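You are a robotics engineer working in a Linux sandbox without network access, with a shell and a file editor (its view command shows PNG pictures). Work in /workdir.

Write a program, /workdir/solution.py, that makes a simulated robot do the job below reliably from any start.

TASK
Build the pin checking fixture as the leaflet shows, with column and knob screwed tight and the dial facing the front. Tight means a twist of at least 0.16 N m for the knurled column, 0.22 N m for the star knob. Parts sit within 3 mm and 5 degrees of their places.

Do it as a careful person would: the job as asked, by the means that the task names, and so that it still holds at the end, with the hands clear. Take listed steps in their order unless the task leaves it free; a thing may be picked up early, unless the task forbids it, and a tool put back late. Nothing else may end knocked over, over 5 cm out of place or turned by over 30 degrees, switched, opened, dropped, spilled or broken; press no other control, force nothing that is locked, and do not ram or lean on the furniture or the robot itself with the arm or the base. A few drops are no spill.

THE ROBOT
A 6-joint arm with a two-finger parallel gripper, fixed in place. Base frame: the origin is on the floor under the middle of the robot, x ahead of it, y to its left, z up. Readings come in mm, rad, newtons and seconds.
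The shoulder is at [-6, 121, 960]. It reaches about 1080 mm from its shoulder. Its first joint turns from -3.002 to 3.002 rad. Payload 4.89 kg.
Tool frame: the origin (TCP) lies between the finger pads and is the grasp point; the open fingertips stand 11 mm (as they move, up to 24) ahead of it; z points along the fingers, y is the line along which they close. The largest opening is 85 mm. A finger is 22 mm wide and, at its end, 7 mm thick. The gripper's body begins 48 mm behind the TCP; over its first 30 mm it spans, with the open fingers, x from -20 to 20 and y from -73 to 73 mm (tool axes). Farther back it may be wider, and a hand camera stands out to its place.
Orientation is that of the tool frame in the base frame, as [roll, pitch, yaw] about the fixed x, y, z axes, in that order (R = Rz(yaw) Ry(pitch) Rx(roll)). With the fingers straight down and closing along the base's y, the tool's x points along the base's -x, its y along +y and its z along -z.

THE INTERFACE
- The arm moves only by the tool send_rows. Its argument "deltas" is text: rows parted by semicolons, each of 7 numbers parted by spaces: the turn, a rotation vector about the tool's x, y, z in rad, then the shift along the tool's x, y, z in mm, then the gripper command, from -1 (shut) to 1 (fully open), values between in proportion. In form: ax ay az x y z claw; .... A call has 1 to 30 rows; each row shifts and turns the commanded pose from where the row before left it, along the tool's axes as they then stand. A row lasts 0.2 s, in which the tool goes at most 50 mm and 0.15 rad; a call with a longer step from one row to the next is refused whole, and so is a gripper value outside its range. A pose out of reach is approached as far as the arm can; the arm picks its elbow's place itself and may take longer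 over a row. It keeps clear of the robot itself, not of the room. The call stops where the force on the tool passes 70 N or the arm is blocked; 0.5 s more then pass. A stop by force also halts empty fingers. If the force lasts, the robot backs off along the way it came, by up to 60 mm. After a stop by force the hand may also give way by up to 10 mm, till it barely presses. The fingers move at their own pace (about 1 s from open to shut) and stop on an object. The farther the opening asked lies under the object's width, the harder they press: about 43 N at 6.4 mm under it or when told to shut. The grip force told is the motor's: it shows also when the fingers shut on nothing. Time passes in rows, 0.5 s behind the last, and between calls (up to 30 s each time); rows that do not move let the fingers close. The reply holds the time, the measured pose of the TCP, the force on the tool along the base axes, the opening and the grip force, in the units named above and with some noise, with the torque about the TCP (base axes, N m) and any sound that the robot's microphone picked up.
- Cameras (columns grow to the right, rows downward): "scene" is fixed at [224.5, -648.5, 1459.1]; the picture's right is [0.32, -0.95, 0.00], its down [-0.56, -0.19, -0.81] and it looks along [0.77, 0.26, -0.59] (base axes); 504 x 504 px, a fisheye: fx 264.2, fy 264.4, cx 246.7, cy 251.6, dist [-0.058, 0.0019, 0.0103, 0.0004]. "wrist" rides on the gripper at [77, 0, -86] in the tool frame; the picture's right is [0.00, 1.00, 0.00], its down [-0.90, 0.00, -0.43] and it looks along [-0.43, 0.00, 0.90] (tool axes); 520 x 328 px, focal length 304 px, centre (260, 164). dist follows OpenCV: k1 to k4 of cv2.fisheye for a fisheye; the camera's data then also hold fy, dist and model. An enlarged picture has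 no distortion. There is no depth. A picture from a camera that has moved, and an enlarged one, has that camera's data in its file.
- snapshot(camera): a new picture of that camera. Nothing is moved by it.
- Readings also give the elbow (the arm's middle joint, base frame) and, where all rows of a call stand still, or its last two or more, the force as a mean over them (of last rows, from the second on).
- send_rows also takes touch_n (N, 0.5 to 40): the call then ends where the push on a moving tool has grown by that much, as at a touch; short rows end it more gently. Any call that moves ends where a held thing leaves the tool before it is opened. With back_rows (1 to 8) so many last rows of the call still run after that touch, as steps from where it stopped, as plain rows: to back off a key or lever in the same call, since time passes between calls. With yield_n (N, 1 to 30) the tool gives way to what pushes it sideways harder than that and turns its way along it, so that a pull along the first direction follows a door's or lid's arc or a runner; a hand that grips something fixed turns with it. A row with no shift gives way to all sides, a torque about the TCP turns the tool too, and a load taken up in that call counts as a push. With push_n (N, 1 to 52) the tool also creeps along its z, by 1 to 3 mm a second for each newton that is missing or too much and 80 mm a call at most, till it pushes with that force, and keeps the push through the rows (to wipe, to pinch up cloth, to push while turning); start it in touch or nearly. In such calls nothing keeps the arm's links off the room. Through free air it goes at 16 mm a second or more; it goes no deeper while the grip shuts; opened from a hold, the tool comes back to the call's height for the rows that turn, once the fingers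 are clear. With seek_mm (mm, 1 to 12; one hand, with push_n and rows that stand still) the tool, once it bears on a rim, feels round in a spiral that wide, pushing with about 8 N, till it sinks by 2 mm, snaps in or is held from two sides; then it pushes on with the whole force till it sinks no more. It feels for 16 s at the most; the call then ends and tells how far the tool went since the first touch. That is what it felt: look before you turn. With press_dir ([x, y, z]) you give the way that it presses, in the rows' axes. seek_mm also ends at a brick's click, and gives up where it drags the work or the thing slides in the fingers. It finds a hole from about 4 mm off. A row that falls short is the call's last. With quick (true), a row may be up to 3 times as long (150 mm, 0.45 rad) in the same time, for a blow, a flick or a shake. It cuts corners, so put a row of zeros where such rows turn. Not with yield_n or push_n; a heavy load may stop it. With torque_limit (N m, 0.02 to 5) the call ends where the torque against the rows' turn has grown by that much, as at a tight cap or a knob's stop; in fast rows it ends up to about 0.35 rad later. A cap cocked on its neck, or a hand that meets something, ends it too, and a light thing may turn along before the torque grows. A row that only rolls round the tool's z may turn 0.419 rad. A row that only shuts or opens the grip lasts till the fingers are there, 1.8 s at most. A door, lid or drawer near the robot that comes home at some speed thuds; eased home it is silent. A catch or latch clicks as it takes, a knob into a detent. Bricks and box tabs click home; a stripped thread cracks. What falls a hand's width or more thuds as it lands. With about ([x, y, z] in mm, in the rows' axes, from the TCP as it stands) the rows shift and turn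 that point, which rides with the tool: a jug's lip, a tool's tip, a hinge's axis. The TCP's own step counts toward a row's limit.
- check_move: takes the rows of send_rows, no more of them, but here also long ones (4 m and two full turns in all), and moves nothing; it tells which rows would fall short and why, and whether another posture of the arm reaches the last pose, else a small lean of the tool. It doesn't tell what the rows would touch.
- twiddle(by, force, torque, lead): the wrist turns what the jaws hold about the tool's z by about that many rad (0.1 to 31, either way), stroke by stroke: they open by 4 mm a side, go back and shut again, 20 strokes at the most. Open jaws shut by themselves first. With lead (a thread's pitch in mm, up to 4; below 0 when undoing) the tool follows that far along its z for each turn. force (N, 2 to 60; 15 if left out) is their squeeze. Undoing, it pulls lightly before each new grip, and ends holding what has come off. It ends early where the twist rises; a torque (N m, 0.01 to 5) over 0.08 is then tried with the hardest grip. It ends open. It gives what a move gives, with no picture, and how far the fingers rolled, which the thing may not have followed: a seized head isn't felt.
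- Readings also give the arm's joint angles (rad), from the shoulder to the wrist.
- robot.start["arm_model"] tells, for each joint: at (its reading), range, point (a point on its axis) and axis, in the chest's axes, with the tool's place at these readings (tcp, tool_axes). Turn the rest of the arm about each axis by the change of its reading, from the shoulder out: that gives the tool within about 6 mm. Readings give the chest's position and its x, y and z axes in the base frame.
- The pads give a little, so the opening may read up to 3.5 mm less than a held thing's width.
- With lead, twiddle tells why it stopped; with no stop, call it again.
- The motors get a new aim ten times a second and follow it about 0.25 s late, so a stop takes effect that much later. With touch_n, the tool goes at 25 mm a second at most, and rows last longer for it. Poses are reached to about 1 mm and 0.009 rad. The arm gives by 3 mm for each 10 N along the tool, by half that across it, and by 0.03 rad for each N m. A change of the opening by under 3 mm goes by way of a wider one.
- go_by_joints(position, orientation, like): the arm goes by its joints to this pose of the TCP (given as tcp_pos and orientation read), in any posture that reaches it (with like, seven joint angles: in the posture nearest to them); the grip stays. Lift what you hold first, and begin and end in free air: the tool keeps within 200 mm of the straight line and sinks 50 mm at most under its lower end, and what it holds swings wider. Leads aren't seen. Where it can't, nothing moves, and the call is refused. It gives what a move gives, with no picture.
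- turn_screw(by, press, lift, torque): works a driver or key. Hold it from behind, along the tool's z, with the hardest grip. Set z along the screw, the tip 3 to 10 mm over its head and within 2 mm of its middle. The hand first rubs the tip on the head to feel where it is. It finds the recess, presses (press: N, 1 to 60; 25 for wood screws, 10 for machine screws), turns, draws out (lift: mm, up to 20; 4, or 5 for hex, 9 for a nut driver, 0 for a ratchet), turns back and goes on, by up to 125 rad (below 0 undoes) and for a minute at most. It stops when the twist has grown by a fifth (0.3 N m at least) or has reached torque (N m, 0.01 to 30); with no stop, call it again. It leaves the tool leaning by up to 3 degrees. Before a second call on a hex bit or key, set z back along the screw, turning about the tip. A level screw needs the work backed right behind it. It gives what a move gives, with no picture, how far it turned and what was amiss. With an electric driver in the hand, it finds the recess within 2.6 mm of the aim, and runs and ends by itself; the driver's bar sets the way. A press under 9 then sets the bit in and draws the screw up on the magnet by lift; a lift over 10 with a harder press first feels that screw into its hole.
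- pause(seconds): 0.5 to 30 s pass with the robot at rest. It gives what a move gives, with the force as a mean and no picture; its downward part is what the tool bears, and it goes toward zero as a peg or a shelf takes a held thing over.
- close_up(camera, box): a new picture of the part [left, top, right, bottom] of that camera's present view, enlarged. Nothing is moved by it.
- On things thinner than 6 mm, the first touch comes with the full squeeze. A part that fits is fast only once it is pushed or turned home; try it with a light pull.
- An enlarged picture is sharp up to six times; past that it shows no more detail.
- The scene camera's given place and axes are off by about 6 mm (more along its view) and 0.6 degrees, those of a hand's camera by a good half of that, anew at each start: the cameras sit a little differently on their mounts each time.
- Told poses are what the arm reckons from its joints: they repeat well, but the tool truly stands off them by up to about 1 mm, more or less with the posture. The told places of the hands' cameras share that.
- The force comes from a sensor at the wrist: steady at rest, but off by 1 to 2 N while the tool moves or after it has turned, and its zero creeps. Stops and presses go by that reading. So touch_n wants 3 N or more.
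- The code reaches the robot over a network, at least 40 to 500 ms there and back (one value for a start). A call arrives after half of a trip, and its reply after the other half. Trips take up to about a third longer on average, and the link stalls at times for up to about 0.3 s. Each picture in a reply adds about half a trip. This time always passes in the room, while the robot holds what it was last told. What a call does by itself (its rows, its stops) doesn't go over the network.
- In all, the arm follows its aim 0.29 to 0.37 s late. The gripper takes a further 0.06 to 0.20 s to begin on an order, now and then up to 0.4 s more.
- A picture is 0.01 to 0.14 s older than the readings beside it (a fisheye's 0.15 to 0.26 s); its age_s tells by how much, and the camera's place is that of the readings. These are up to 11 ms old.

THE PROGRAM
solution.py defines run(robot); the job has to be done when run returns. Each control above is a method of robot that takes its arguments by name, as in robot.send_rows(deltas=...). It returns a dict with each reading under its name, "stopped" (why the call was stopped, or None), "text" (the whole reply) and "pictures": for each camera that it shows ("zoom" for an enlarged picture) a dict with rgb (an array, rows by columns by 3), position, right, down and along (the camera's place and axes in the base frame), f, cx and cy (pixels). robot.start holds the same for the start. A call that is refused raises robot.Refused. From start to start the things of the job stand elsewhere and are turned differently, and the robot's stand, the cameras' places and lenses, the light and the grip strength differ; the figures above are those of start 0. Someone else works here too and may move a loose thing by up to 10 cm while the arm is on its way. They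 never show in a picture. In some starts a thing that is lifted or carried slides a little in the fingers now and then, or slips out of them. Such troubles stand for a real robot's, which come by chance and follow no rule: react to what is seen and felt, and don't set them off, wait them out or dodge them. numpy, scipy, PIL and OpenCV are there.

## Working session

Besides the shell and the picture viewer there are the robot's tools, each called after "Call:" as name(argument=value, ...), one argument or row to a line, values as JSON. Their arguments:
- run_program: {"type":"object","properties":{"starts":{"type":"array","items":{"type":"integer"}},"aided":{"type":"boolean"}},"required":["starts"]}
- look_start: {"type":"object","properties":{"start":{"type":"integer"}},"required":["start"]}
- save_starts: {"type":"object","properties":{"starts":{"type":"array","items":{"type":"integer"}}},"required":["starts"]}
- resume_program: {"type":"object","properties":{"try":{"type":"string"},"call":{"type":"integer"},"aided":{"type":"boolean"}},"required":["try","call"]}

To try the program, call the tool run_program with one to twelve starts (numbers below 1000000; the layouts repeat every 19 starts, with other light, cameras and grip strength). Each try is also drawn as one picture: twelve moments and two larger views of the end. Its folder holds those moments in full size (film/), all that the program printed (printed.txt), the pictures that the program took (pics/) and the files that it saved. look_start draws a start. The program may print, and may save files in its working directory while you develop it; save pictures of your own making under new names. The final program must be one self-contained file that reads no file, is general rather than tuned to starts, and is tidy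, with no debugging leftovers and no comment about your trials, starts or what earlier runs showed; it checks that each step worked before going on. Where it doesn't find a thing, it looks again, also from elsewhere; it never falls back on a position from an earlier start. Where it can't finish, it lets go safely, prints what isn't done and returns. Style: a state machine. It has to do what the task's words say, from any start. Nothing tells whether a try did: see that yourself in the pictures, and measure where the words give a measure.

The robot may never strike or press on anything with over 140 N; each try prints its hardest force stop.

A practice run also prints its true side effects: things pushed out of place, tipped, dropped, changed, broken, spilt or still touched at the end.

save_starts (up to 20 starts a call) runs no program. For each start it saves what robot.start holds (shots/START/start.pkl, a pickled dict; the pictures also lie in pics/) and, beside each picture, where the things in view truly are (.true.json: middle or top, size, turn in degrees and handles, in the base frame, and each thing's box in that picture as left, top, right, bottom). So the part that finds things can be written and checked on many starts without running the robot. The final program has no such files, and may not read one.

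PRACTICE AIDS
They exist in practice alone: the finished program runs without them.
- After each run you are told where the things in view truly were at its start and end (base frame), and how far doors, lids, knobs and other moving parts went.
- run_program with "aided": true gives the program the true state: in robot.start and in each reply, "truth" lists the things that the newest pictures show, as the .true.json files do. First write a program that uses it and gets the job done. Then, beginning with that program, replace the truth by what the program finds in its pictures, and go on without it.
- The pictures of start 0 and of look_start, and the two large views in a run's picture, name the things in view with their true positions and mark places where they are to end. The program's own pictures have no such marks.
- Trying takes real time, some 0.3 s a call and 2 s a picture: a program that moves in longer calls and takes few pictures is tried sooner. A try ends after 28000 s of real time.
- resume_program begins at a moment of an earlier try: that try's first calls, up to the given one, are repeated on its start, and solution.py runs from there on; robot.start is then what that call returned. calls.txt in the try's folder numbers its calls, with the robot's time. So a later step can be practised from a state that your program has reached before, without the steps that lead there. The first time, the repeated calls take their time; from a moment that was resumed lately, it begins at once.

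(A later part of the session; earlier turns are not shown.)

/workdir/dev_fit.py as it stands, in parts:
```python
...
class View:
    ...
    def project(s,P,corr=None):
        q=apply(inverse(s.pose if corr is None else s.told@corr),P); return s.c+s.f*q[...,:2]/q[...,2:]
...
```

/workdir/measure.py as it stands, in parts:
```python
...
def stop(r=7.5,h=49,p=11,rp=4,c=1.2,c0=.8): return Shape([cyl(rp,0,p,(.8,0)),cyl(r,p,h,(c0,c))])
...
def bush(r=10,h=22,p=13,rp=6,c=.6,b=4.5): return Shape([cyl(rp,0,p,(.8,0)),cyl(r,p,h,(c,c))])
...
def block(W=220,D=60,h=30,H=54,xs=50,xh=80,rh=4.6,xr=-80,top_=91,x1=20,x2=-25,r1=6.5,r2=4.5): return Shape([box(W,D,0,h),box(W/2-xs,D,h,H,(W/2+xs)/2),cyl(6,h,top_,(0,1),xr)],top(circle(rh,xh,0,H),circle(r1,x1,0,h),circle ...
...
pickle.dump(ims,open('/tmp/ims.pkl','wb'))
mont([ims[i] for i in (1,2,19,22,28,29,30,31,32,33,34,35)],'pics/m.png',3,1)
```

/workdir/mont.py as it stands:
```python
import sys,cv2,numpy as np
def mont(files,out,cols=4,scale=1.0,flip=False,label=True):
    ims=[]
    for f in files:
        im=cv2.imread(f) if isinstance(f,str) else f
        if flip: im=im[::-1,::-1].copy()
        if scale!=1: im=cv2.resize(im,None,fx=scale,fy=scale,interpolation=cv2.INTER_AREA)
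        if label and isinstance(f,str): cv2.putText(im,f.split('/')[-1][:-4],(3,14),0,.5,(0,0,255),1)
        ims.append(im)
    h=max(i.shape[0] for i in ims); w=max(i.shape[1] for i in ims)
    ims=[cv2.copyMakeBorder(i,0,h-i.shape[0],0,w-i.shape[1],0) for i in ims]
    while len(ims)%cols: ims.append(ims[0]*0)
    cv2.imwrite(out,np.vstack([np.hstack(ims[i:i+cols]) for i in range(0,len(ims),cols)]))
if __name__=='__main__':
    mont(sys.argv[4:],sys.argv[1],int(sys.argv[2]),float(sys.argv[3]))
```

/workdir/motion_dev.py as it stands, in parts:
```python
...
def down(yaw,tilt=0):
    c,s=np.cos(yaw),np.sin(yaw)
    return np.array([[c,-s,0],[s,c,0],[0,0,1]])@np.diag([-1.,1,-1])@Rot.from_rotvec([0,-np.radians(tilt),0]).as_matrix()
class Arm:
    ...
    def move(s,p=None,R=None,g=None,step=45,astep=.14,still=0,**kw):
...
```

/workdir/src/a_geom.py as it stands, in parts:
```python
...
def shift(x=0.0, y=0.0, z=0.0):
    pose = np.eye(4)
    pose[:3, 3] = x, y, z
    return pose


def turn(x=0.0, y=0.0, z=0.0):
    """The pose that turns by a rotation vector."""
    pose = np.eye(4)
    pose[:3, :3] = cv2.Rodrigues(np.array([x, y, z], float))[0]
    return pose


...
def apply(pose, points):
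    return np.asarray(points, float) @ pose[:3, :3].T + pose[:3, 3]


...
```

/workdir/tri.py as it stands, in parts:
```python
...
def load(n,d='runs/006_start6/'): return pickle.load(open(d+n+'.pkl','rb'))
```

Call:
run_program(
  starts=[3,10,11,12,13,14,15,16,17,18],
  aided=true,
)

```text
start 3: the program ran to its end; ended at 10 s after 13 calls; force stops 0; side effects: none; picture: runs/008_start3/film.png
truly, at the start (base frame, mm): fixture base middle [566.0, 21.0, 759.0], turned 30.0 degrees; vee block middle [702.0, 440.0, 753.0], turned 53.0 degrees; vee block middle [531.0, 463.0, 753.0], turned 93.0 degrees; reference pin middle [517.0, 554.0, 763.0], turned -27.0 degrees; guide rod middle [723.0, 88.0, 788.0], turned -92.0 degrees; height sleeve middle [652.0, 388.0, 750.0], turned -34.0 degrees; gauge arm middle [884.0, -51.0, 747.0], turned -171.0 degrees; dial gauge middle [629.0, 280.0, 750.0], turned 33.0 degrees; knurled column middle [663.0, 494.0, 783.0], turned 32.0 degrees; star knob middle [660.0, 576.0, 752.0], turned -54.0 degrees
truly, at the end (base frame, mm): fixture base middle [566.0, 21.0, 759.0], turned 30.0 degrees; vee block middle [702.0, 440.0, 753.0], turned 53.0 degrees; vee block middle [531.0, 463.0, 753.0], turned 93.0 degrees; reference pin middle [517.0, 554.0, 763.0], turned -27.0 degrees; end stop middle [754.0, 280.0, 764.0], turned 42.0 degrees; guide rod middle [723.0, 88.0, 788.0], turned -92.0 degrees; height sleeve middle [652.0, 388.0, 750.0], turned -34.0 degrees; gauge arm middle [884.0, -51.0, 747.0], turned -171.0 degrees; dial gauge middle [629.0, 280.0, 750.0], turned 33.0 degrees; knurled column middle [663.0, 494.0, 783.0], turned 32.0 degrees; star knob middle [660.0, 576.0, 752.0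], turned -54.0 degrees; parts block middle [721.0, 8.0, 767.0], turned -92.0 degrees; blue plug middle [675.0, -227.0, 747.0], turned -90.0 degrees
short 330 0 time: 1.1
tcp_pos: [186.7, 371.6, 1058.5]
orientation: [-3.142, 0.016, -3.14]
wrist_force: [-0.6, -0.2, 0.5]
wrist_torque: [0.02, -0.09, 0.0]
width: 85.1
finger_force: 0.1
joint angles: [0.902, -0.283, 0.0, 2.028, 1.756, 1.585, 0.901]
elbow: [-19.1, -89.1, 1368.1]
out of reach, approached as far as the arm can: row 2 (row 2: the arm would meet the robot's body; short by 27.0 mm and 0.0 rad)
joints allow a turn about the tool's z of: [2.094, -3.84]
chest position: [0.1, 0.2, 960.0]
chest axes: [[1.0, 0.0, 0.0], [0.0, 1.0, 0.0], [0.0, 0.0, 1.0]]

start 10: the program ran to its end; ended at 14 s after 12 calls; force stops 0; side effects: none; picture: runs/008_start10/film.png
truly, at the start (base frame, mm): fixture base middle [674.0, 278.0, 759.0], turned 160.0 degrees; vee block middle [714.0, 434.0, 753.0], turned -79.0 degrees; vee block middle [914.0, 541.0, 753.0], turned 66.0 degrees; reference pin middle [627.0, 518.0, 763.0], turned -3.0 degrees; end stop middle [765.0, -80.0, 764.0], turned 25.0 degrees; guide rod middle [834.0, -29.0, 788.0], turned -81.0 degrees; height sleeve middle [643.0, 155.0, 750.0], turned 9.0 degrees; gauge arm middle [626.0, -34.0, 747.0], turned -125.0 degrees; thick washer middle [757.0, 478.0, 744.0], turned -26.0 degrees; brass bush middle [825.0, 44.0, 751.0], turned 7.0 degrees; dial gauge middle [706.0, 80.0, 750.0], turned -91.0 degrees; knurled column middle [883.0, 337.0, 783.0], turned 123.0 degrees; star knob middle [846.0, 431.0, 752.0], turned 51.0 degrees; parts block middle [847.0, -108.0, 767.0], turned -81.0 degrees; blue plug middle [775.0, -327.0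, 747.0], turned -90.0 degrees; blue lead middle [636.0, -395.0, 743.0]
truly, at the end (base frame, mm): fixture base middle [674.0, 278.0, 759.0], turned 160.0 degrees; vee block middle [714.0, 434.0, 753.0], turned -79.0 degrees; vee block middle [914.0, 541.0, 753.0], turned 66.0 degrees; reference pin middle [627.0, 518.0, 763.0], turned -3.0 degrees; end stop middle [765.0, -80.0, 764.0], turned 25.0 degrees; guide rod middle [834.0, -29.0, 788.0], turned -81.0 degrees; height sleeve middle [643.0, 155.0, 750.0], turned 9.0 degrees; gauge arm middle [626.0, -34.0, 747.0], turned -125.0 degrees; thick washer middle [757.0, 478.0, 744.0], turned -26.0 degrees; brass bush middle [825.0, 44.0, 751.0], turned 7.0 degrees; dial gauge middle [706.0, 80.0, 750.0], turned -91.0 degrees; knurled column middle [883.0, 337.0, 783.0], turned 123.0 degrees; star knob middle [846.0, 431.0, 752.0], turned 51.0 degrees

start 11: the program ran to its end; ended at 16 s after 12 calls; force stops 0; side effects: none; picture: runs/008_start11/film.png
truly, at the start (base frame, mm): fixture base middle [641.0, 129.0, 759.0], turned -87.0 degrees; vee block middle [811.0, 270.0, 753.0], turned -147.0 degrees; vee block middle [772.0, 513.0, 753.0], turned -30.0 degrees; reference pin middle [576.0, 503.0, 763.0], turned -7.0 degrees; end stop middle [839.0, 158.0, 764.0], turned 93.0 degrees; guide rod middle [874.0, 50.0, 788.0], turned -95.0 degrees; height sleeve middle [739.0, 444.0, 750.0], turned 71.0 degrees; gauge arm middle [736.0, -130.0, 747.0], turned -168.0 degrees; thick washer middle [576.0, 241.0, 744.0], turned 79.0 degrees; brass bush middle [626.0, -96.0, 751.0], turned 66.0 degrees; dial gauge middle [836.0, -221.0, 750.0], turned -137.0 degrees; knurled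 column middle [808.0, 324.0, 783.0], turned -134.0 degrees; star knob middle [678.0, 409.0, 752.0], turned -93.0 degrees
truly, at the end (base frame, mm): fixture base middle [641.0, 129.0, 759.0], turned -87.0 degrees; vee block middle [811.0, 270.0, 753.0], turned -147.0 degrees; vee block middle [772.0, 513.0, 753.0], turned -30.0 degrees; end stop middle [839.0, 158.0, 764.0], turned 93.0 degrees; guide rod middle [874.0, 50.0, 788.0], turned -95.0 degrees; height sleeve middle [739.0, 444.0, 750.0], turned 71.0 degrees; gauge arm middle [736.0, -130.0, 747.0], turned -168.0 degrees; thick washer middle [576.0, 241.0, 744.0], turned 79.0 degrees; brass bush middle [626.0, -96.0, 751.0], turned 66.0 degrees; dial gauge middle [836.0, -221.0, 750.0], turned -137.0 degrees; knurled column middle [808.0, 324.0, 783.0], turned -134.0 degrees; star knob middle [678.0, 409.0, 752.0], turned -93.0 degrees; parts block middle [867.0, -30.0, 767.0], turned -95.0 degrees

start 12: the program ran to its end; ended at 13 s after 12 calls; force stops 0; side effects: none; picture: runs/008_start12/film.png
truly, at the start (base frame, mm): fixture base middle [539.0, 235.0, 759.0], turned -17.0 degrees; vee block middle [420.0, 486.0, 753.0], turned -8.0 degrees; vee block middle [607.0, 490.0, 753.0], turned -161.0 degrees; reference pin middle [534.0, 500.0, 763.0], turned -28.0 degrees; end stop middle [669.0, 41.0, 764.0], turned 158.0 degrees; guide rod middle [622.0, -34.0, 788.0], turned -66.0 degrees; height sleeve middle [419.0, 321.0, 750.0], turned -179.0 degrees; gauge arm middle [523.0, -18.0, 747.0], turned -180.0 degrees; thick washer middle [557.0, 107.0, 744.0], turned 10.0 degrees; brass bush middle [711.0, 95.0, 751.0], turned 162.0 degrees; dial gauge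 middle [477.0, -170.0, 750.0], turned -93.0 degrees; knurled column middle [612.0, 389.0, 783.0], turned 104.0 degrees; star knob middle [795.0, 378.0, 752.0], turned 170.0 degrees; pin cradle middle [534.0, 500.0, 750.0], turned -118.0 degrees
truly, at the end (base frame, mm): fixture base middle [539.0, 235.0, 759.0], turned -17.0 degrees; vee block middle [420.0, 486.0, 753.0], turned -8.0 degrees; vee block middle [607.0, 490.0, 753.0], turned -161.0 degrees; reference pin middle [534.0, 500.0, 763.0], turned -28.0 degrees; end stop middle [669.0, 41.0, 764.0], turned 158.0 degrees; guide rod middle [622.0, -34.0, 788.0], turned -66.0 degrees; height sleeve middle [419.0, 321.0, 750.0], turned -179.0 degrees; gauge arm middle [523.0, -18.0, 747.0], turned -180.0 degrees; thick washer middle [557.0, 107.0, 744.0], turned 10.0 degrees; brass bush middle [711.0, 95.0, 751.0], turned 162.0 degrees; dial gauge middle [477.0, -170.0, 750.0], turned -93.0 degrees; knurled column middle [612.0, 389.0, 783.0], turned 104.0 degrees; star knob middle [795.0, 378.0, 752.0], turned 170.0 degrees; parts block middle [654.0, -107.0, 767.0], turned -66.0 degrees; leaflet middle [901.0, 127.0, 873.0], turned -90.0 degrees

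start 13: the program ran to its end; ended at 12 s after 12 calls; force stops 0; side effects: none; picture: runs/008_start13/film.png
truly, at the start (base frame, mm): fixture base middle [484.0, 356.0, 759.0], turned 88.0 degrees; vee block middle [395.0, 546.0, 753.0], turned 172.0 degrees; vee block middle [560.0, 169.0, 753.0], turned -22.0 degrees; reference pin middle [458.0, 540.0, 763.0], turned 21.0 degrees; end stop middle [618.0, -202.0, 764.0], turned -102.0 degrees; guide rod middle [679.0, 52.0, 788.0], turned -86.0 degrees; height sleeve middle [680.0, 490.0, 750.0], turned -34.0 degrees; gauge arm middle [513.0, 9.0, 747.0], turned 30.0 degrees; thick washer middle [666.0, 325.0, 744.0], turned -56.0 degrees; brass bush middle [752.0, -85.0, 751.0], turned 7.0 degrees; dial gauge middle [645.0, 224.0, 750.0], turned -155.0 degrees; knurled column middle [765.0, 305.0, 783.0], turned -96.0 degrees; star knob middle [608.0, 509.0, 752.0], turned 96.0 degrees; parts block middle [685.0, -28.0, 767.0], turned -86.0 degrees; blue plug middle [625.0, -277.0, 747.0], turned -90.0 degrees
truly, at the end (base frame, mm): fixture base middle [484.0, 356.0, 759.0], turned 88.0 degrees; vee block middle [395.0, 546.0, 753.0], turned 172.0 degrees; vee block middle [560.0, 169.0, 753.0], turned -22.0 degrees; reference pin middle [458.0, 540.0, 763.0], turned 21.0 degrees; end stop middle [618.0, -202.0, 764.0], turned -102.0 degrees; guide rod middle [679.0, 52.0, 788.0], turned -86.0 degrees; height sleeve middle [680.0, 490.0, 750.0], turned -34.0 degrees; gauge arm middle [513.0, 9.0, 747.0], turned 30.0 degrees; thick washer middle [666.0, 325.0, 744.0], turned -56.0 degrees; brass bush middle [752.0, -85.0, 751.0], turned 7.0 degrees; dial gauge middle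 [645.0, 224.0, 750.0], turned -155.0 degrees; knurled column middle [765.0, 305.0, 783.0], turned -96.0 degrees; star knob middle [608.0, 509.0, 752.0], turned 96.0 degrees; parts block middle [685.0, -28.0, 767.0], turned -86.0 degrees

start 14: the program ran to its end; ended at 15 s after 12 calls; force stops 0; side effects: none; picture: runs/008_start14/film.png
truly, at the start (base frame, mm): fixture base middle [597.0, 211.0, 759.0], turned 112.0 degrees; vee block middle [583.0, 72.0, 753.0], turned 125.0 degrees; vee block middle [780.0, 277.0, 753.0], turned 36.0 degrees; reference pin middle [655.0, 502.0, 763.0], turned -36.0 degrees; end stop middle [543.0, -23.0, 764.0], turned -98.0 degrees; guide rod middle [810.0, 58.0, 788.0], turned -82.0 degrees; height sleeve middle [881.0, 240.0, 750.0], turned -87.0 degrees; gauge arm middle [698.0, 16.0, 747.0], turned -21.0 degrees; thick washer middle [860.0, 372.0, 744.0], turned -124.0 degrees; dial gauge middle [817.0, -210.0, 750.0], turned 117.0 degrees; knurled column middle [661.0, 341.0, 783.0], turned -72.0 degrees; star knob middle [728.0, 390.0, 752.0], turned 67.0 degrees
truly, at the end (base frame, mm): fixture base middle [597.0, 211.0, 759.0], turned 112.0 degrees; vee block middle [583.0, 72.0, 753.0], turned 125.0 degrees; vee block middle [780.0, 277.0, 753.0], turned 36.0 degrees; reference pin middle [655.0, 502.0, 763.0], turned -36.0 degrees; end stop middle [543.0, -23.0, 764.0], turned -98.0 degrees; guide rod middle [810.0, 58.0, 788.0], turned -82.0 degrees; height sleeve middle [881.0, 240.0, 750.0], turned -87.0 degrees; gauge arm middle [698.0, 16.0, 747.0], turned -21.0 degrees; thick washer middle [860.0, 372.0, 744.0], turned -124.0 degrees; brass bush middle [695.0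, -29.0, 765.0], turned 145.0 degrees; dial gauge middle [817.0, -210.0, 750.0], turned 117.0 degrees; knurled column middle [661.0, 341.0, 783.0], turned -72.0 degrees; star knob middle [728.0, 390.0, 752.0], turned 67.0 degrees; parts block middle [821.0, -21.0, 767.0], turned -82.0 degrees

start 15: the program ran to its end; ended at 14 s after 12 calls; force stops 0; side effects: none; picture: runs/008_start15/film.png
truly, at the start (base frame, mm): fixture base middle [612.0, 266.0, 759.0], turned 82.0 degrees; vee block middle [611.0, 545.0, 753.0], turned 123.0 degrees; vee block middle [643.0, 399.0, 753.0], turned -28.0 degrees; end stop middle [554.0, 46.0, 764.0], turned 174.0 degrees; guide rod middle [660.0, 130.0, 788.0], turned -90.0 degrees; height sleeve middle [478.0, 414.0, 750.0], turned -120.0 degrees; gauge arm middle [463.0, 59.0, 747.0], turned -66.0 degrees; thick washer middle [449.0, 496.0, 744.0], turned -180.0 degrees; brass bush middle [615.0, 32.0, 751.0], turned -15.0 degrees; dial gauge middle [781.0, -72.0, 750.0], turned -84.0 degrees; knurled column middle [543.0, 511.0, 783.0], turned 96.0 degrees; star knob middle [613.0, 638.0, 752.0], turned 99.0 degrees; parts block middle [660.0, 50.0, 767.0], turned -90.0 degrees; blue plug middle [625.0, -177.0, 747.0], turned -90.0 degrees; diameter gauge head middle [755.0, -265.0, 788.0], turned -90.0 degrees; blue lead middle [486.0, -245.0, 743.0]
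truly, at the end (base frame, mm): fixture base middle [612.0, 266.0, 759.0], turned 82.0 degrees; vee block middle [611.0, 545.0, 753.0], turned 123.0 degrees; vee block middle [643.0, 399.0, 753.0], turned -28.0 degrees; end stop middle [554.0, 46.0, 764.0], turned 174.0 degrees; guide rod middle [660.0, 130.0, 788.0], turned -90.0 degrees; height sleeve middle [478.0, 414.0, 750.0], turned -120.0 degrees; gauge arm middle [463.0, 59.0, 747.0], turned -66.0 degrees; thick washer middle [449.0, 496.0, 744.0], turned -180.0 degrees; brass bush middle [615.0, 32.0, 751.0], turned -15.0 degrees; dial gauge middle [781.0, -72.0, 750.0], turned -84.0 degrees; knurled column middle [543.0, 511.0, 783.0], turned 96.0 degrees; star knob middle [613.0, 638.0, 752.0], turned 99.0 degrees; parts block middle [660.0, 50.0, 767.0], turned -90.0 degrees; blue plug middle [625.0, -177.0, 747.0], turned -90.0 degrees

start 16: the program ran to its end; ended at 12 s after 12 calls; force stops 0; side effects: none; picture: runs/008_start16/film.png
truly, at the start (base frame, mm): fixture base middle [638.0, 240.0, 759.0], turned -1.0 degrees; vee block middle [884.0, 189.0, 753.0], turned 177.0 degrees; vee block middle [625.0, 548.0, 753.0], turned -93.0 degrees; reference pin middle [710.0, 495.0, 763.0], turned 25.0 degrees; end stop middle [794.0, 302.0, 764.0], turned -75.0 degrees; guide rod middle [792.0, 76.0, 788.0], turned -95.0 degrees; height sleeve middle [605.0, 441.0, 750.0], turned -12.0 degrees; gauge arm middle [668.0, -105.0, 747.0], turned 108.0 degrees; brass bush middle [857.0, 105.0, 751.0], turned 98.0 degrees; dial gauge middle [775.0, 214.0, 750.0], turned 123.0 degrees; parts block middle [785.0, -4.0, 767.0], turned -95.0 degrees; blue plug middle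 [775.0, -227.0, 747.0], turned -90.0 degrees; blue lead middle [636.0, -295.0, 743.0]
truly, at the end (base frame, mm): fixture base middle [638.0, 240.0, 759.0], turned -1.0 degrees; vee block middle [884.0, 189.0, 753.0], turned 177.0 degrees; vee block middle [625.0, 548.0, 753.0], turned -93.0 degrees; reference pin middle [710.0, 495.0, 763.0], turned 25.0 degrees; end stop middle [794.0, 302.0, 764.0], turned -75.0 degrees; guide rod middle [792.0, 76.0, 788.0], turned -95.0 degrees; height sleeve middle [605.0, 441.0, 750.0], turned -12.0 degrees; gauge arm middle [668.0, -105.0, 747.0], turned 108.0 degrees; brass bush middle [857.0, 105.0, 751.0], turned 98.0 degrees; dial gauge middle [775.0, 214.0, 750.0], turned 123.0 degrees; knurled column middle [791.0, 401.0, 783.0], turned 70.0 degrees; star knob middle [848.0, 495.0, 752.0], turned 81.0 degrees; parts block middle [785.0, -4.0, 767.0], turned -95.0 degrees

start 17: the program ran to its end; ended at 11 s after 12 calls; force stops 0; side effects: none; picture: runs/008_start17/film.png
truly, at the start (base frame, mm): fixture base middle [570.0, 344.0, 759.0], turned -100.0 degrees; vee block middle [644.0, 499.0, 753.0], turned -107.0 degrees; vee block middle [406.0, 492.0, 753.0], turned 97.0 degrees; reference pin middle [452.0, 580.0, 763.0], turned -15.0 degrees; end stop middle [683.0, 405.0, 764.0], turned 0.0 degrees; guide rod middle [619.0, 156.0, 788.0], turned -78.0 degrees; height sleeve middle [346.0, 473.0, 750.0], turned -139.0 degrees; gauge arm middle [412.0, -27.0, 747.0], turned 38.0 degrees; thick washer middle [353.0, 628.0, 744.0], turned -107.0 degrees; brass bush middle [351.0, 210.0, 751.0], turned -74.0 degrees; dial gauge middle [467.0, 102.0, 750.0], turned 46.0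 degrees; knurled column middle [544.0, 487.0, 783.0], turned 59.0 degrees; star knob middle [550.0, 554.0, 752.0], turned -51.0 degrees; parts block middle [636.0, 77.0, 767.0], turned -78.0 degrees; blue plug middle [575.0, -177.0, 747.0], turned -90.0 degrees; leaflet middle [862.0, 268.0, 873.0], turned -103.0 degrees
truly, at the end (base frame, mm): fixture base middle [570.0, 344.0, 759.0], turned -100.0 degrees; vee block middle [644.0, 499.0, 753.0], turned -107.0 degrees; vee block middle [406.0, 492.0, 753.0], turned 97.0 degrees; reference pin middle [452.0, 580.0, 763.0], turned -15.0 degrees; end stop middle [683.0, 405.0, 764.0], turned 0.0 degrees; guide rod middle [619.0, 156.0, 788.0], turned -78.0 degrees; height sleeve middle [346.0, 473.0, 750.0], turned -139.0 degrees; gauge arm middle [412.0, -27.0, 747.0], turned 38.0 degrees; thick washer middle [353.0, 628.0, 744.0], turned -107.0 degrees; brass bush middle [351.0, 210.0, 751.0], turned -74.0 degrees; dial gauge middle [467.0, 102.0, 750.0], turned 46.0 degrees; knurled column middle [544.0, 487.0, 783.0], turned 59.0 degrees; star knob middle [550.0, 554.0, 752.0], turned -51.0 degrees; parts block middle [636.0, 77.0, 767.0], turned -78.0 degrees; blue plug middle [575.0, -177.0, 747.0], turned -90.0 degrees; diameter gauge head middle [705.0, -265.0, 788.0], turned -90.0 degrees

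start 18: the program ran to its end; ended at 19 s after 12 calls; force stops 0; side effects: none; picture: runs/008_start18/film.png
truly, at the start (base frame, mm): fixture base middle [464.0, 191.0, 759.0], turned -106.0 degrees; vee block middle [616.0, 240.0, 753.0], turned -96.0 degrees; vee block middle [641.0, 550.0, 753.0], turned 16.0 degrees; reference pin middle [372.0, 575.0, 763.0], turned -13.0 degrees; end stop middle [677.0, 304.0, 764.0], turned -50.0 degrees; guide rod middle [642.0, 78.0, 788.0], turned -91.0 degrees; height sleeve middle [435.0, 655.0, 750.0], turned -58.0 degrees; gauge arm middle [467.0, 2.0, 747.0], turned 69.0 degrees; thick washer middle [686.0, 419.0, 744.0], turned 48.0 degrees; brass bush middle [453.0, 72.0, 751.0], turned -70.0 degrees; dial gauge middle [647.0, 158.0, 750.0], turned 75.0 degrees; knurled column middle [601.0, 420.0, 783.0], turned -21.0 degrees; star knob middle [479.0, 440.0, 752.0], turned -87.0 degrees; pin cradle middle [372.0, 575.0, 750.0], turned -103.0 degrees; parts block middle [640.0, -2.0, 767.0], turned -91.0 degrees
truly, at the end (base frame, mm): fixture base middle [464.0, 191.0, 759.0], turned -106.0 degrees; vee block middle [616.0, 240.0, 753.0], turned -96.0 degrees; vee block middle [641.0, 550.0, 753.0], turned 16.0 degrees; reference pin middle [372.0, 575.0, 763.0], turned -13.0 degrees; end stop middle [677.0, 304.0, 764.0], turned -50.0 degrees; guide rod middle [642.0, 78.0, 788.0], turned -91.0 degrees; height sleeve middle [435.0, 655.0, 750.0], turned -58.0 degrees; gauge arm middle [467.0, 2.0, 747.0], turned 69.0 degrees; brass bush middle [453.0, 72.0, 751.0], turned -70.0 degrees; dial gauge middle [647.0, 158.0, 750.0], turned 75.0 degrees; knurled column middle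 [601.0, 420.0, 783.0], turned -21.0 degrees; star knob middle [479.0, 440.0, 752.0], turned -87.0 degrees; parts block middle [640.0, -2.0, 767.0], turned -91.0 degrees; blue plug middle [575.0, -227.0, 747.0], turned -90.0 degrees
```

```bash
cd /workdir
cat > ortho.py <<'E'
from dev_fit import *
from mont import mont
def sv(s): return pickle.load(open(f'runs/{"007" if s<10 else "008"}_start{s}/survey.pkl','rb'))
if __name__=='__main__':
  ims=[]
  for s in range(19):
    X,Y=np.meshgrid(np.arange(1000,260,-2.),np.arange(740,-420,-2.),indexing='ij'); P=np.stack([X,Y,X*0+740],-1); out=np.zeros(X.shape+(3,),np.uint8); best=np.zeros(X.shape)
    for p in sv(s):
        v=View(p); q=v.project(P).astype(np.float32); m=np.minimum(np.minimum(q[...,0],520-q[...,0]),np.minimum(q[...,1],328-q[...,1])); w=cv2.remap(v.rgb,q,None,cv2.INTER_LINEAR); k=m>best; out[k]=w[k]; best[k]=m[k]
    im=out[:,:,::-1].copy(); cv2.putText(im,str(s),(3,20),0,.7,(0,0,255),2); ims.append(im)
  mont([ims[i] for i in (0,2,5,7,8,10,11,14,16)],'pics/m.png',3,1)
E
python3 ortho.py
```

```text
(no output)
```

View /workdir/pics/m.png

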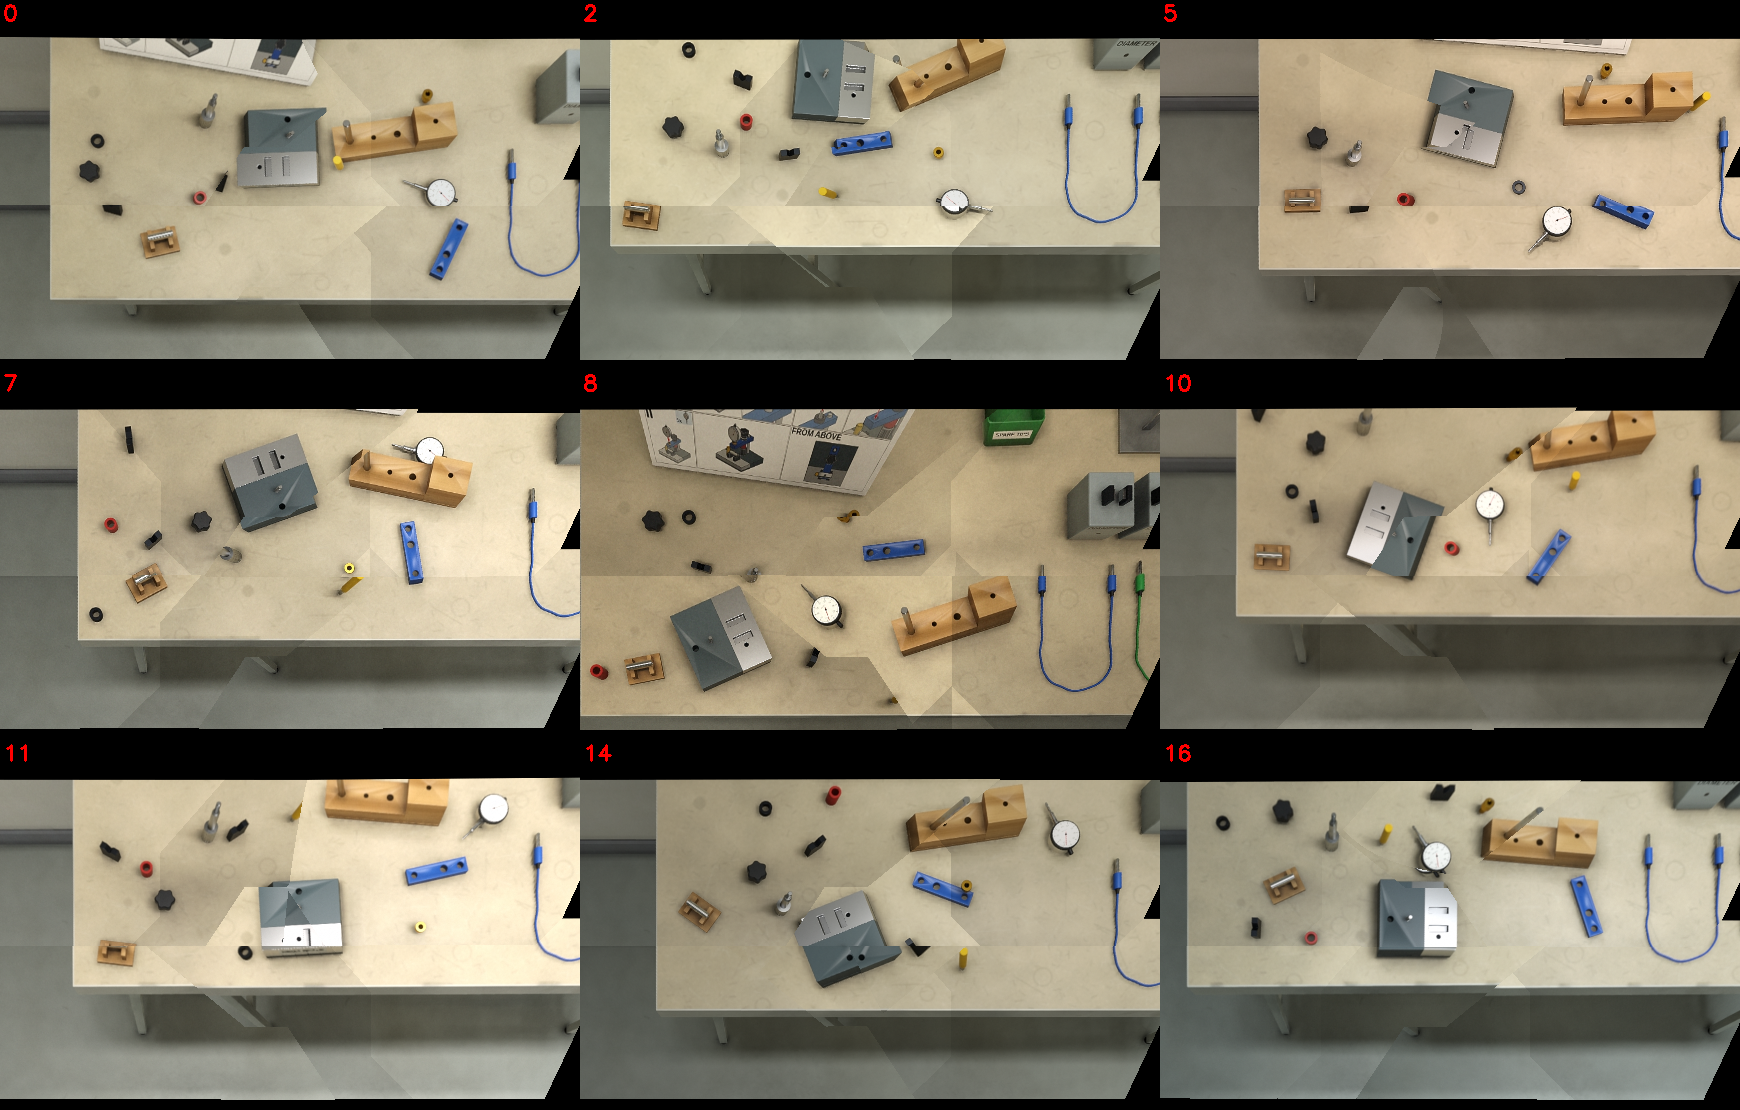

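```bash
cd /workdir
cat motion_dev.py > solution.py; cat >> solution.py <<'E'
def run(robot):
    a=Arm(robot); pics=[]
    P=np.array([560,-120,1080.])
    for yaw,g in ((0,1),(1.57,1),(1.57,-.1),(1.57,-.65)):
        a.move(P,down(yaw-.4),g=g,still=6)
        s=robot.start['pictures']['scene']; d=P+[0,0,55]-s['position']; q=np.array([d@s['right'],d@s['down'],d@s['along']])
        u=cv2.fisheye.projectPoints(q.reshape(1,1,3),np.zeros(3),np.zeros(3),np.array([[s['f'],0,s['cx']],[0,s['fy'],s['cy']],[0,0,1]]),np.array(s['dist']))[0].ravel()
        r=robot.close_up(camera='scene',box=[u[0]-65,u[1]-65,u[0]+65,u[1]+65]); pic=r['pictures']['zoom']; pic['tcp']=a.p; pic['R']=a.R; pic['w']=a.last['width']; pics.append(pic)
        pic=robot.snapshot(camera='wrist')['pictures']['wrist']; pic['tcp']=a.p; pic['R']=a.R; pic['w']=a.last['width']; pics.append(pic)
    pickle.dump(pics,open('grip.pkl','wb'))
E
cat > colours.py <<'E'
from ortho import *
acc={}
tabs=[]
for s in range(19):
    row=[]
    for p in sv(s):
        v=View(p); im=cv2.GaussianBlur(v.rgb.astype(np.float32),(0,0),.8)+8; L=np.log(im); F=np.dstack([L[...,0]-L[...,1],L[...,1]-L[...,2],np.log(im.mean(2))])
        def at(P):
            q=v.project(np.array(P,float)).round().astype(int)
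            return F[q[1],q[0]] if 0<=q[0]<520 and 0<=q[1]<328 else None
        t=[at([x,y,740]) for x in range(600,850,10) for y in range(-300,500,10)]; t=[x for x in t if x is not None]
        if len(t)<100: continue
        t=np.median(t,0); row.append(t)
        for th in p['truth']:
            if 'size' not in th: continue
            T=shift(*th['centre'])@turn(z=np.radians(th['yaw'])); n=th['name']
            pts={'fixture base':[('slate',(40,30,5)),('steel',(50,-40,5))],'dial gauge':[('face',(8,28,10))],'parts block':[('wood',(-55,15,-1)),('wood',(90,15,27))],'pin cradle':[('cradle',(30,20,-4))],'thick washer':[(n,(10.5,0,4.5))],'height sleeve':[(n,(10,0,10))],'brass bush':[(n,(7.5,0,11))],'gauge arm':[(n,(0,-15,7))],'knurled column':[(n,(0,0,-25))]}.get(n,[(n,(0,0,0))])
            for k,P in pts:
                f=at(apply(T,P))
                if f is not None: acc.setdefault(k,[]).append(f-t)
    print(s,np.mean(row,0),np.std(row,0))
for k,a in acc.items(): print(k.ljust(20),len(a),*np.percentile(a,[10,50,90],axis=0).T)
E
python3 colours.py
```

```text
0 [0.06 0.18 5.17] [0.   0.01 0.03]
1 [0.05 0.19 5.09] [0.   0.   0.07]
2 [0.05 0.17 5.26] [0.   0.01 0.05]
3 [0.08 0.2  5.24] [0.   0.01 0.03]
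4 [0.09 0.24 5.13] [0.   0.01 0.08]
5 [0.1  0.19 5.19] [0.   0.01 0.06]
6 [0.07 0.21 5.05] [0.05 0.07 0.2 ]
7 [0.07 0.18 5.22] [0.   0.01 0.08]
8 [0.1  0.24 5.06] [0.   0.   0.07]
9 [0.13 0.25 4.95] [0.06 0.08 0.11]
10 [0.09 0.2  5.13] [0.   0.01 0.07]
11 [0.06 0.16 5.34] [0.01 0.01 0.09]
12 [0.1  0.2  5.06] [0.   0.01 0.07]
13 [0.1  0.19 4.9 ] [0.   0.   0.08]
14 [0.06 0.17 5.07] [0.   0.01 0.08]
15 [0.08 0.22 4.92] [0.   0.   0.14]
16 [0.03 0.13 5.19] [0.   0.01 0.08]
17 [0.06 0.15 5.06] [0.   0.   0.15]
18 [0.07 0.19 4.8 ] [0.   0.01 0.09]
gauge arm            45 [-0.65 -0.57 -0.32] [-0.82 -0.73 -0.58] [-0.5  -0.36 -0.1 ]
face                 46 [-0.08 -0.05 -0.01] [-0.18 -0.15 -0.14] [0.18 0.32 0.54]
reference pin        42 [-0.09 -0.04  0.09] [-0.18 -0.11  0.09] [-0.52 -0.14  0.25]
height sleeve        48 [0.  0.4 1. ] [-0.04 -0.01  0.05] [-1.05 -0.37 -0.01]
vee block            90 [-0.13 -0.08 -0.01] [-0.25 -0.18 -0.04] [-2.23 -1.64 -1.19]
cradle               31 [0.   0.16 0.2 ] [-0.    0.22  0.29] [-0.37 -0.29 -0.04]
slate                54 [-0.2  -0.18 -0.14] [-0.22 -0.19 -0.17] [-0.62 -0.47 -0.32]
steel                51 [-0.07 -0.06 -0.05] [-0.19 -0.15 -0.11] [-0.34 -0.08  0.31]
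end stop             45 [0.12 0.19 0.21] [0.61 1.05 1.23] [-0.7  -0.52 -0.29]
guide rod            49 [0.12 0.17 0.24] [0.18 0.23 0.33] [-0.69 -0.54 -0.38]
knurled column       55 [-0.07 -0.05 -0.  ] [-0.18 -0.12 -0.02] [-0.86 -0.54 -0.17]
thick washer         47 [-0.11 -0.07  0.01] [-0.24 -0.16 -0.01] [-1.65 -1.28 -0.5 ]
star knob            38 [-0.09 -0.07 -0.06] [-0.19 -0.17 -0.15] [-1.34 -1.2  -0.99]
brass bush           46 [0.   0.07 0.22] [-0.    0.23  0.81] [-0.77 -0.25  0.05]
wood                 59 [0.1  0.12 0.14] [0.1  0.14 0.2 ] [-0.14 -0.07  0.04]
blue plug            6 [-0.63 -0.62 -0.42] [-0.85 -0.76 -0.69] [-0.66 -0.55 -0.22]
diameter gauge head  2 [-0.13 -0.12 -0.12] [-0.19 -0.19 -0.19] [-0.26 -0.23 -0.2 ]
```

Call:
run_program(
  starts=[6],
)

```text
start 6: the program ran to its end; ended at 18 s after 12 calls; force stops 0; side effects: none; picture: runs/009_start6/film.png
truly, at the start (base frame, mm): fixture base middle [594.0, 110.0, 759.0], turned -90.0 degrees; vee block middle [485.0, 22.0, 753.0], turned -86.0 degrees; vee block middle [468.0, 77.0, 753.0], turned 19.0 degrees; reference pin middle [524.0, 377.0, 763.0], turned -18.0 degrees; end stop middle [561.0, 209.0, 764.0], turned -26.0 degrees; guide rod middle [641.0, -59.0, 788.0], turned -93.0 degrees; height sleeve middle [755.0, 117.0, 750.0], turned -156.0 degrees; gauge arm middle [434.0, -77.0, 747.0], turned -157.0 degrees; thick washer middle [721.0, 39.0, 744.0], turned -54.0 degrees; brass bush middle [633.0, -292.0, 751.0], turned 110.0 degrees; dial gauge middle [723.0, -85.0, 750.0], turned 1.0 degrees; knurled column middle [739.0, 190.0, 783.0], turned 142.0 degrees; star knob middle [724.0, 279.0, 752.0], turned 87.0 degrees; pin cradle middle [524.0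, 377.0, 750.0], turned -108.0 degrees; leaflet middle [892.0, 15.0, 873.0], turned -91.0 degrees; parts block middle [636.0, -138.0, 767.0], turned -93.0 degrees
truly, at the end (base frame, mm): fixture base middle [594.0, 110.0, 759.0], turned -90.0 degrees; vee block middle [485.0, 22.0, 753.0], turned -86.0 degrees; vee block middle [468.0, 77.0, 753.0], turned 19.0 degrees; reference pin middle [524.0, 377.0, 763.0], turned -18.0 degrees; end stop middle [561.0, 209.0, 764.0], turned -26.0 degrees; guide rod middle [641.0, -59.0, 788.0], turned -93.0 degrees; height sleeve middle [755.0, 117.0, 750.0], turned -156.0 degrees; gauge arm middle [434.0, -77.0, 747.0], turned -157.0 degrees; thick washer middle [721.0, 39.0, 744.0], turned -54.0 degrees; brass bush middle [633.0, -292.0, 751.0], turned 110.0 degrees; dial gauge middle [723.0, -85.0, 750.0], turned 1.0 degrees; knurled column middle [739.0, 190.0, 783.0], turned 142.0 degrees; star knob middle [724.0, 279.0, 752.0], turned 87.0 degrees; parts block middle [636.0, -138.0, 767.0], turned -93.0 degrees; leaflet middle [892.0, 15.0, 873.0], turned -91.0 degrees
```

```bash
cd /workdir
cat > grip_ov.py <<'E'
from dev_fit import *
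from mont import mont
pics=pickle.load(open('runs/009_start6/grip.pkl','rb')); ims=[]
for k,p in enumerate(pics):
    if k%2: continue
    v=View(p); T=np.eye(4); T[:3,:3]=p['R']; T[:3,3]=p['tcp']
    # orthographic resampling of the tool's mid plane, 2.5 px per mm
    U,Z=np.meshgrid(np.arange(-110,110,.5),np.arange(-200,50,.5)); P=np.stack([U,U*0,Z] if k==0 else [U*0,U,Z],-1)
    im=cv2.remap(v.rgb,v.project(apply(T,P)).astype(np.float32),None,cv2.INTER_LINEAR)[:,:,::-1]; im=(255*(im/255.)**.6).astype(np.uint8).copy()
    for u in range(-100,101,20): cv2.line(im,(220+2*u,0),(220+2*u,500),(0,255,0) if u==0 else (0,140,255),1); cv2.putText(im,str(u),(222+2*u,12),0,.35,(255,0,0))
    for z in range(-200,41,20): cv2.line(im,(0,400+2*z),(440,400+2*z),(0,255,0) if z==0 else (0,140,255),1); cv2.putText(im,str(z),(0,398+2*z),0,.35,(255,0,0))
    print(p['w'],T[:3,:3].T@(v.pose[:3,3]-T[:3,3])); ims.append(im)
mont(ims,'pics/m.png',4,1)
E
python3 grip_ov.py
```

```text
85.1 [   2.7  -407.54 -221.63]
85.1 [ 407.58    3.26 -221.8 ]
38.5 [ 406.3     2.28 -222.  ]
14.4 [ 407.53    2.63 -221.1 ]
```

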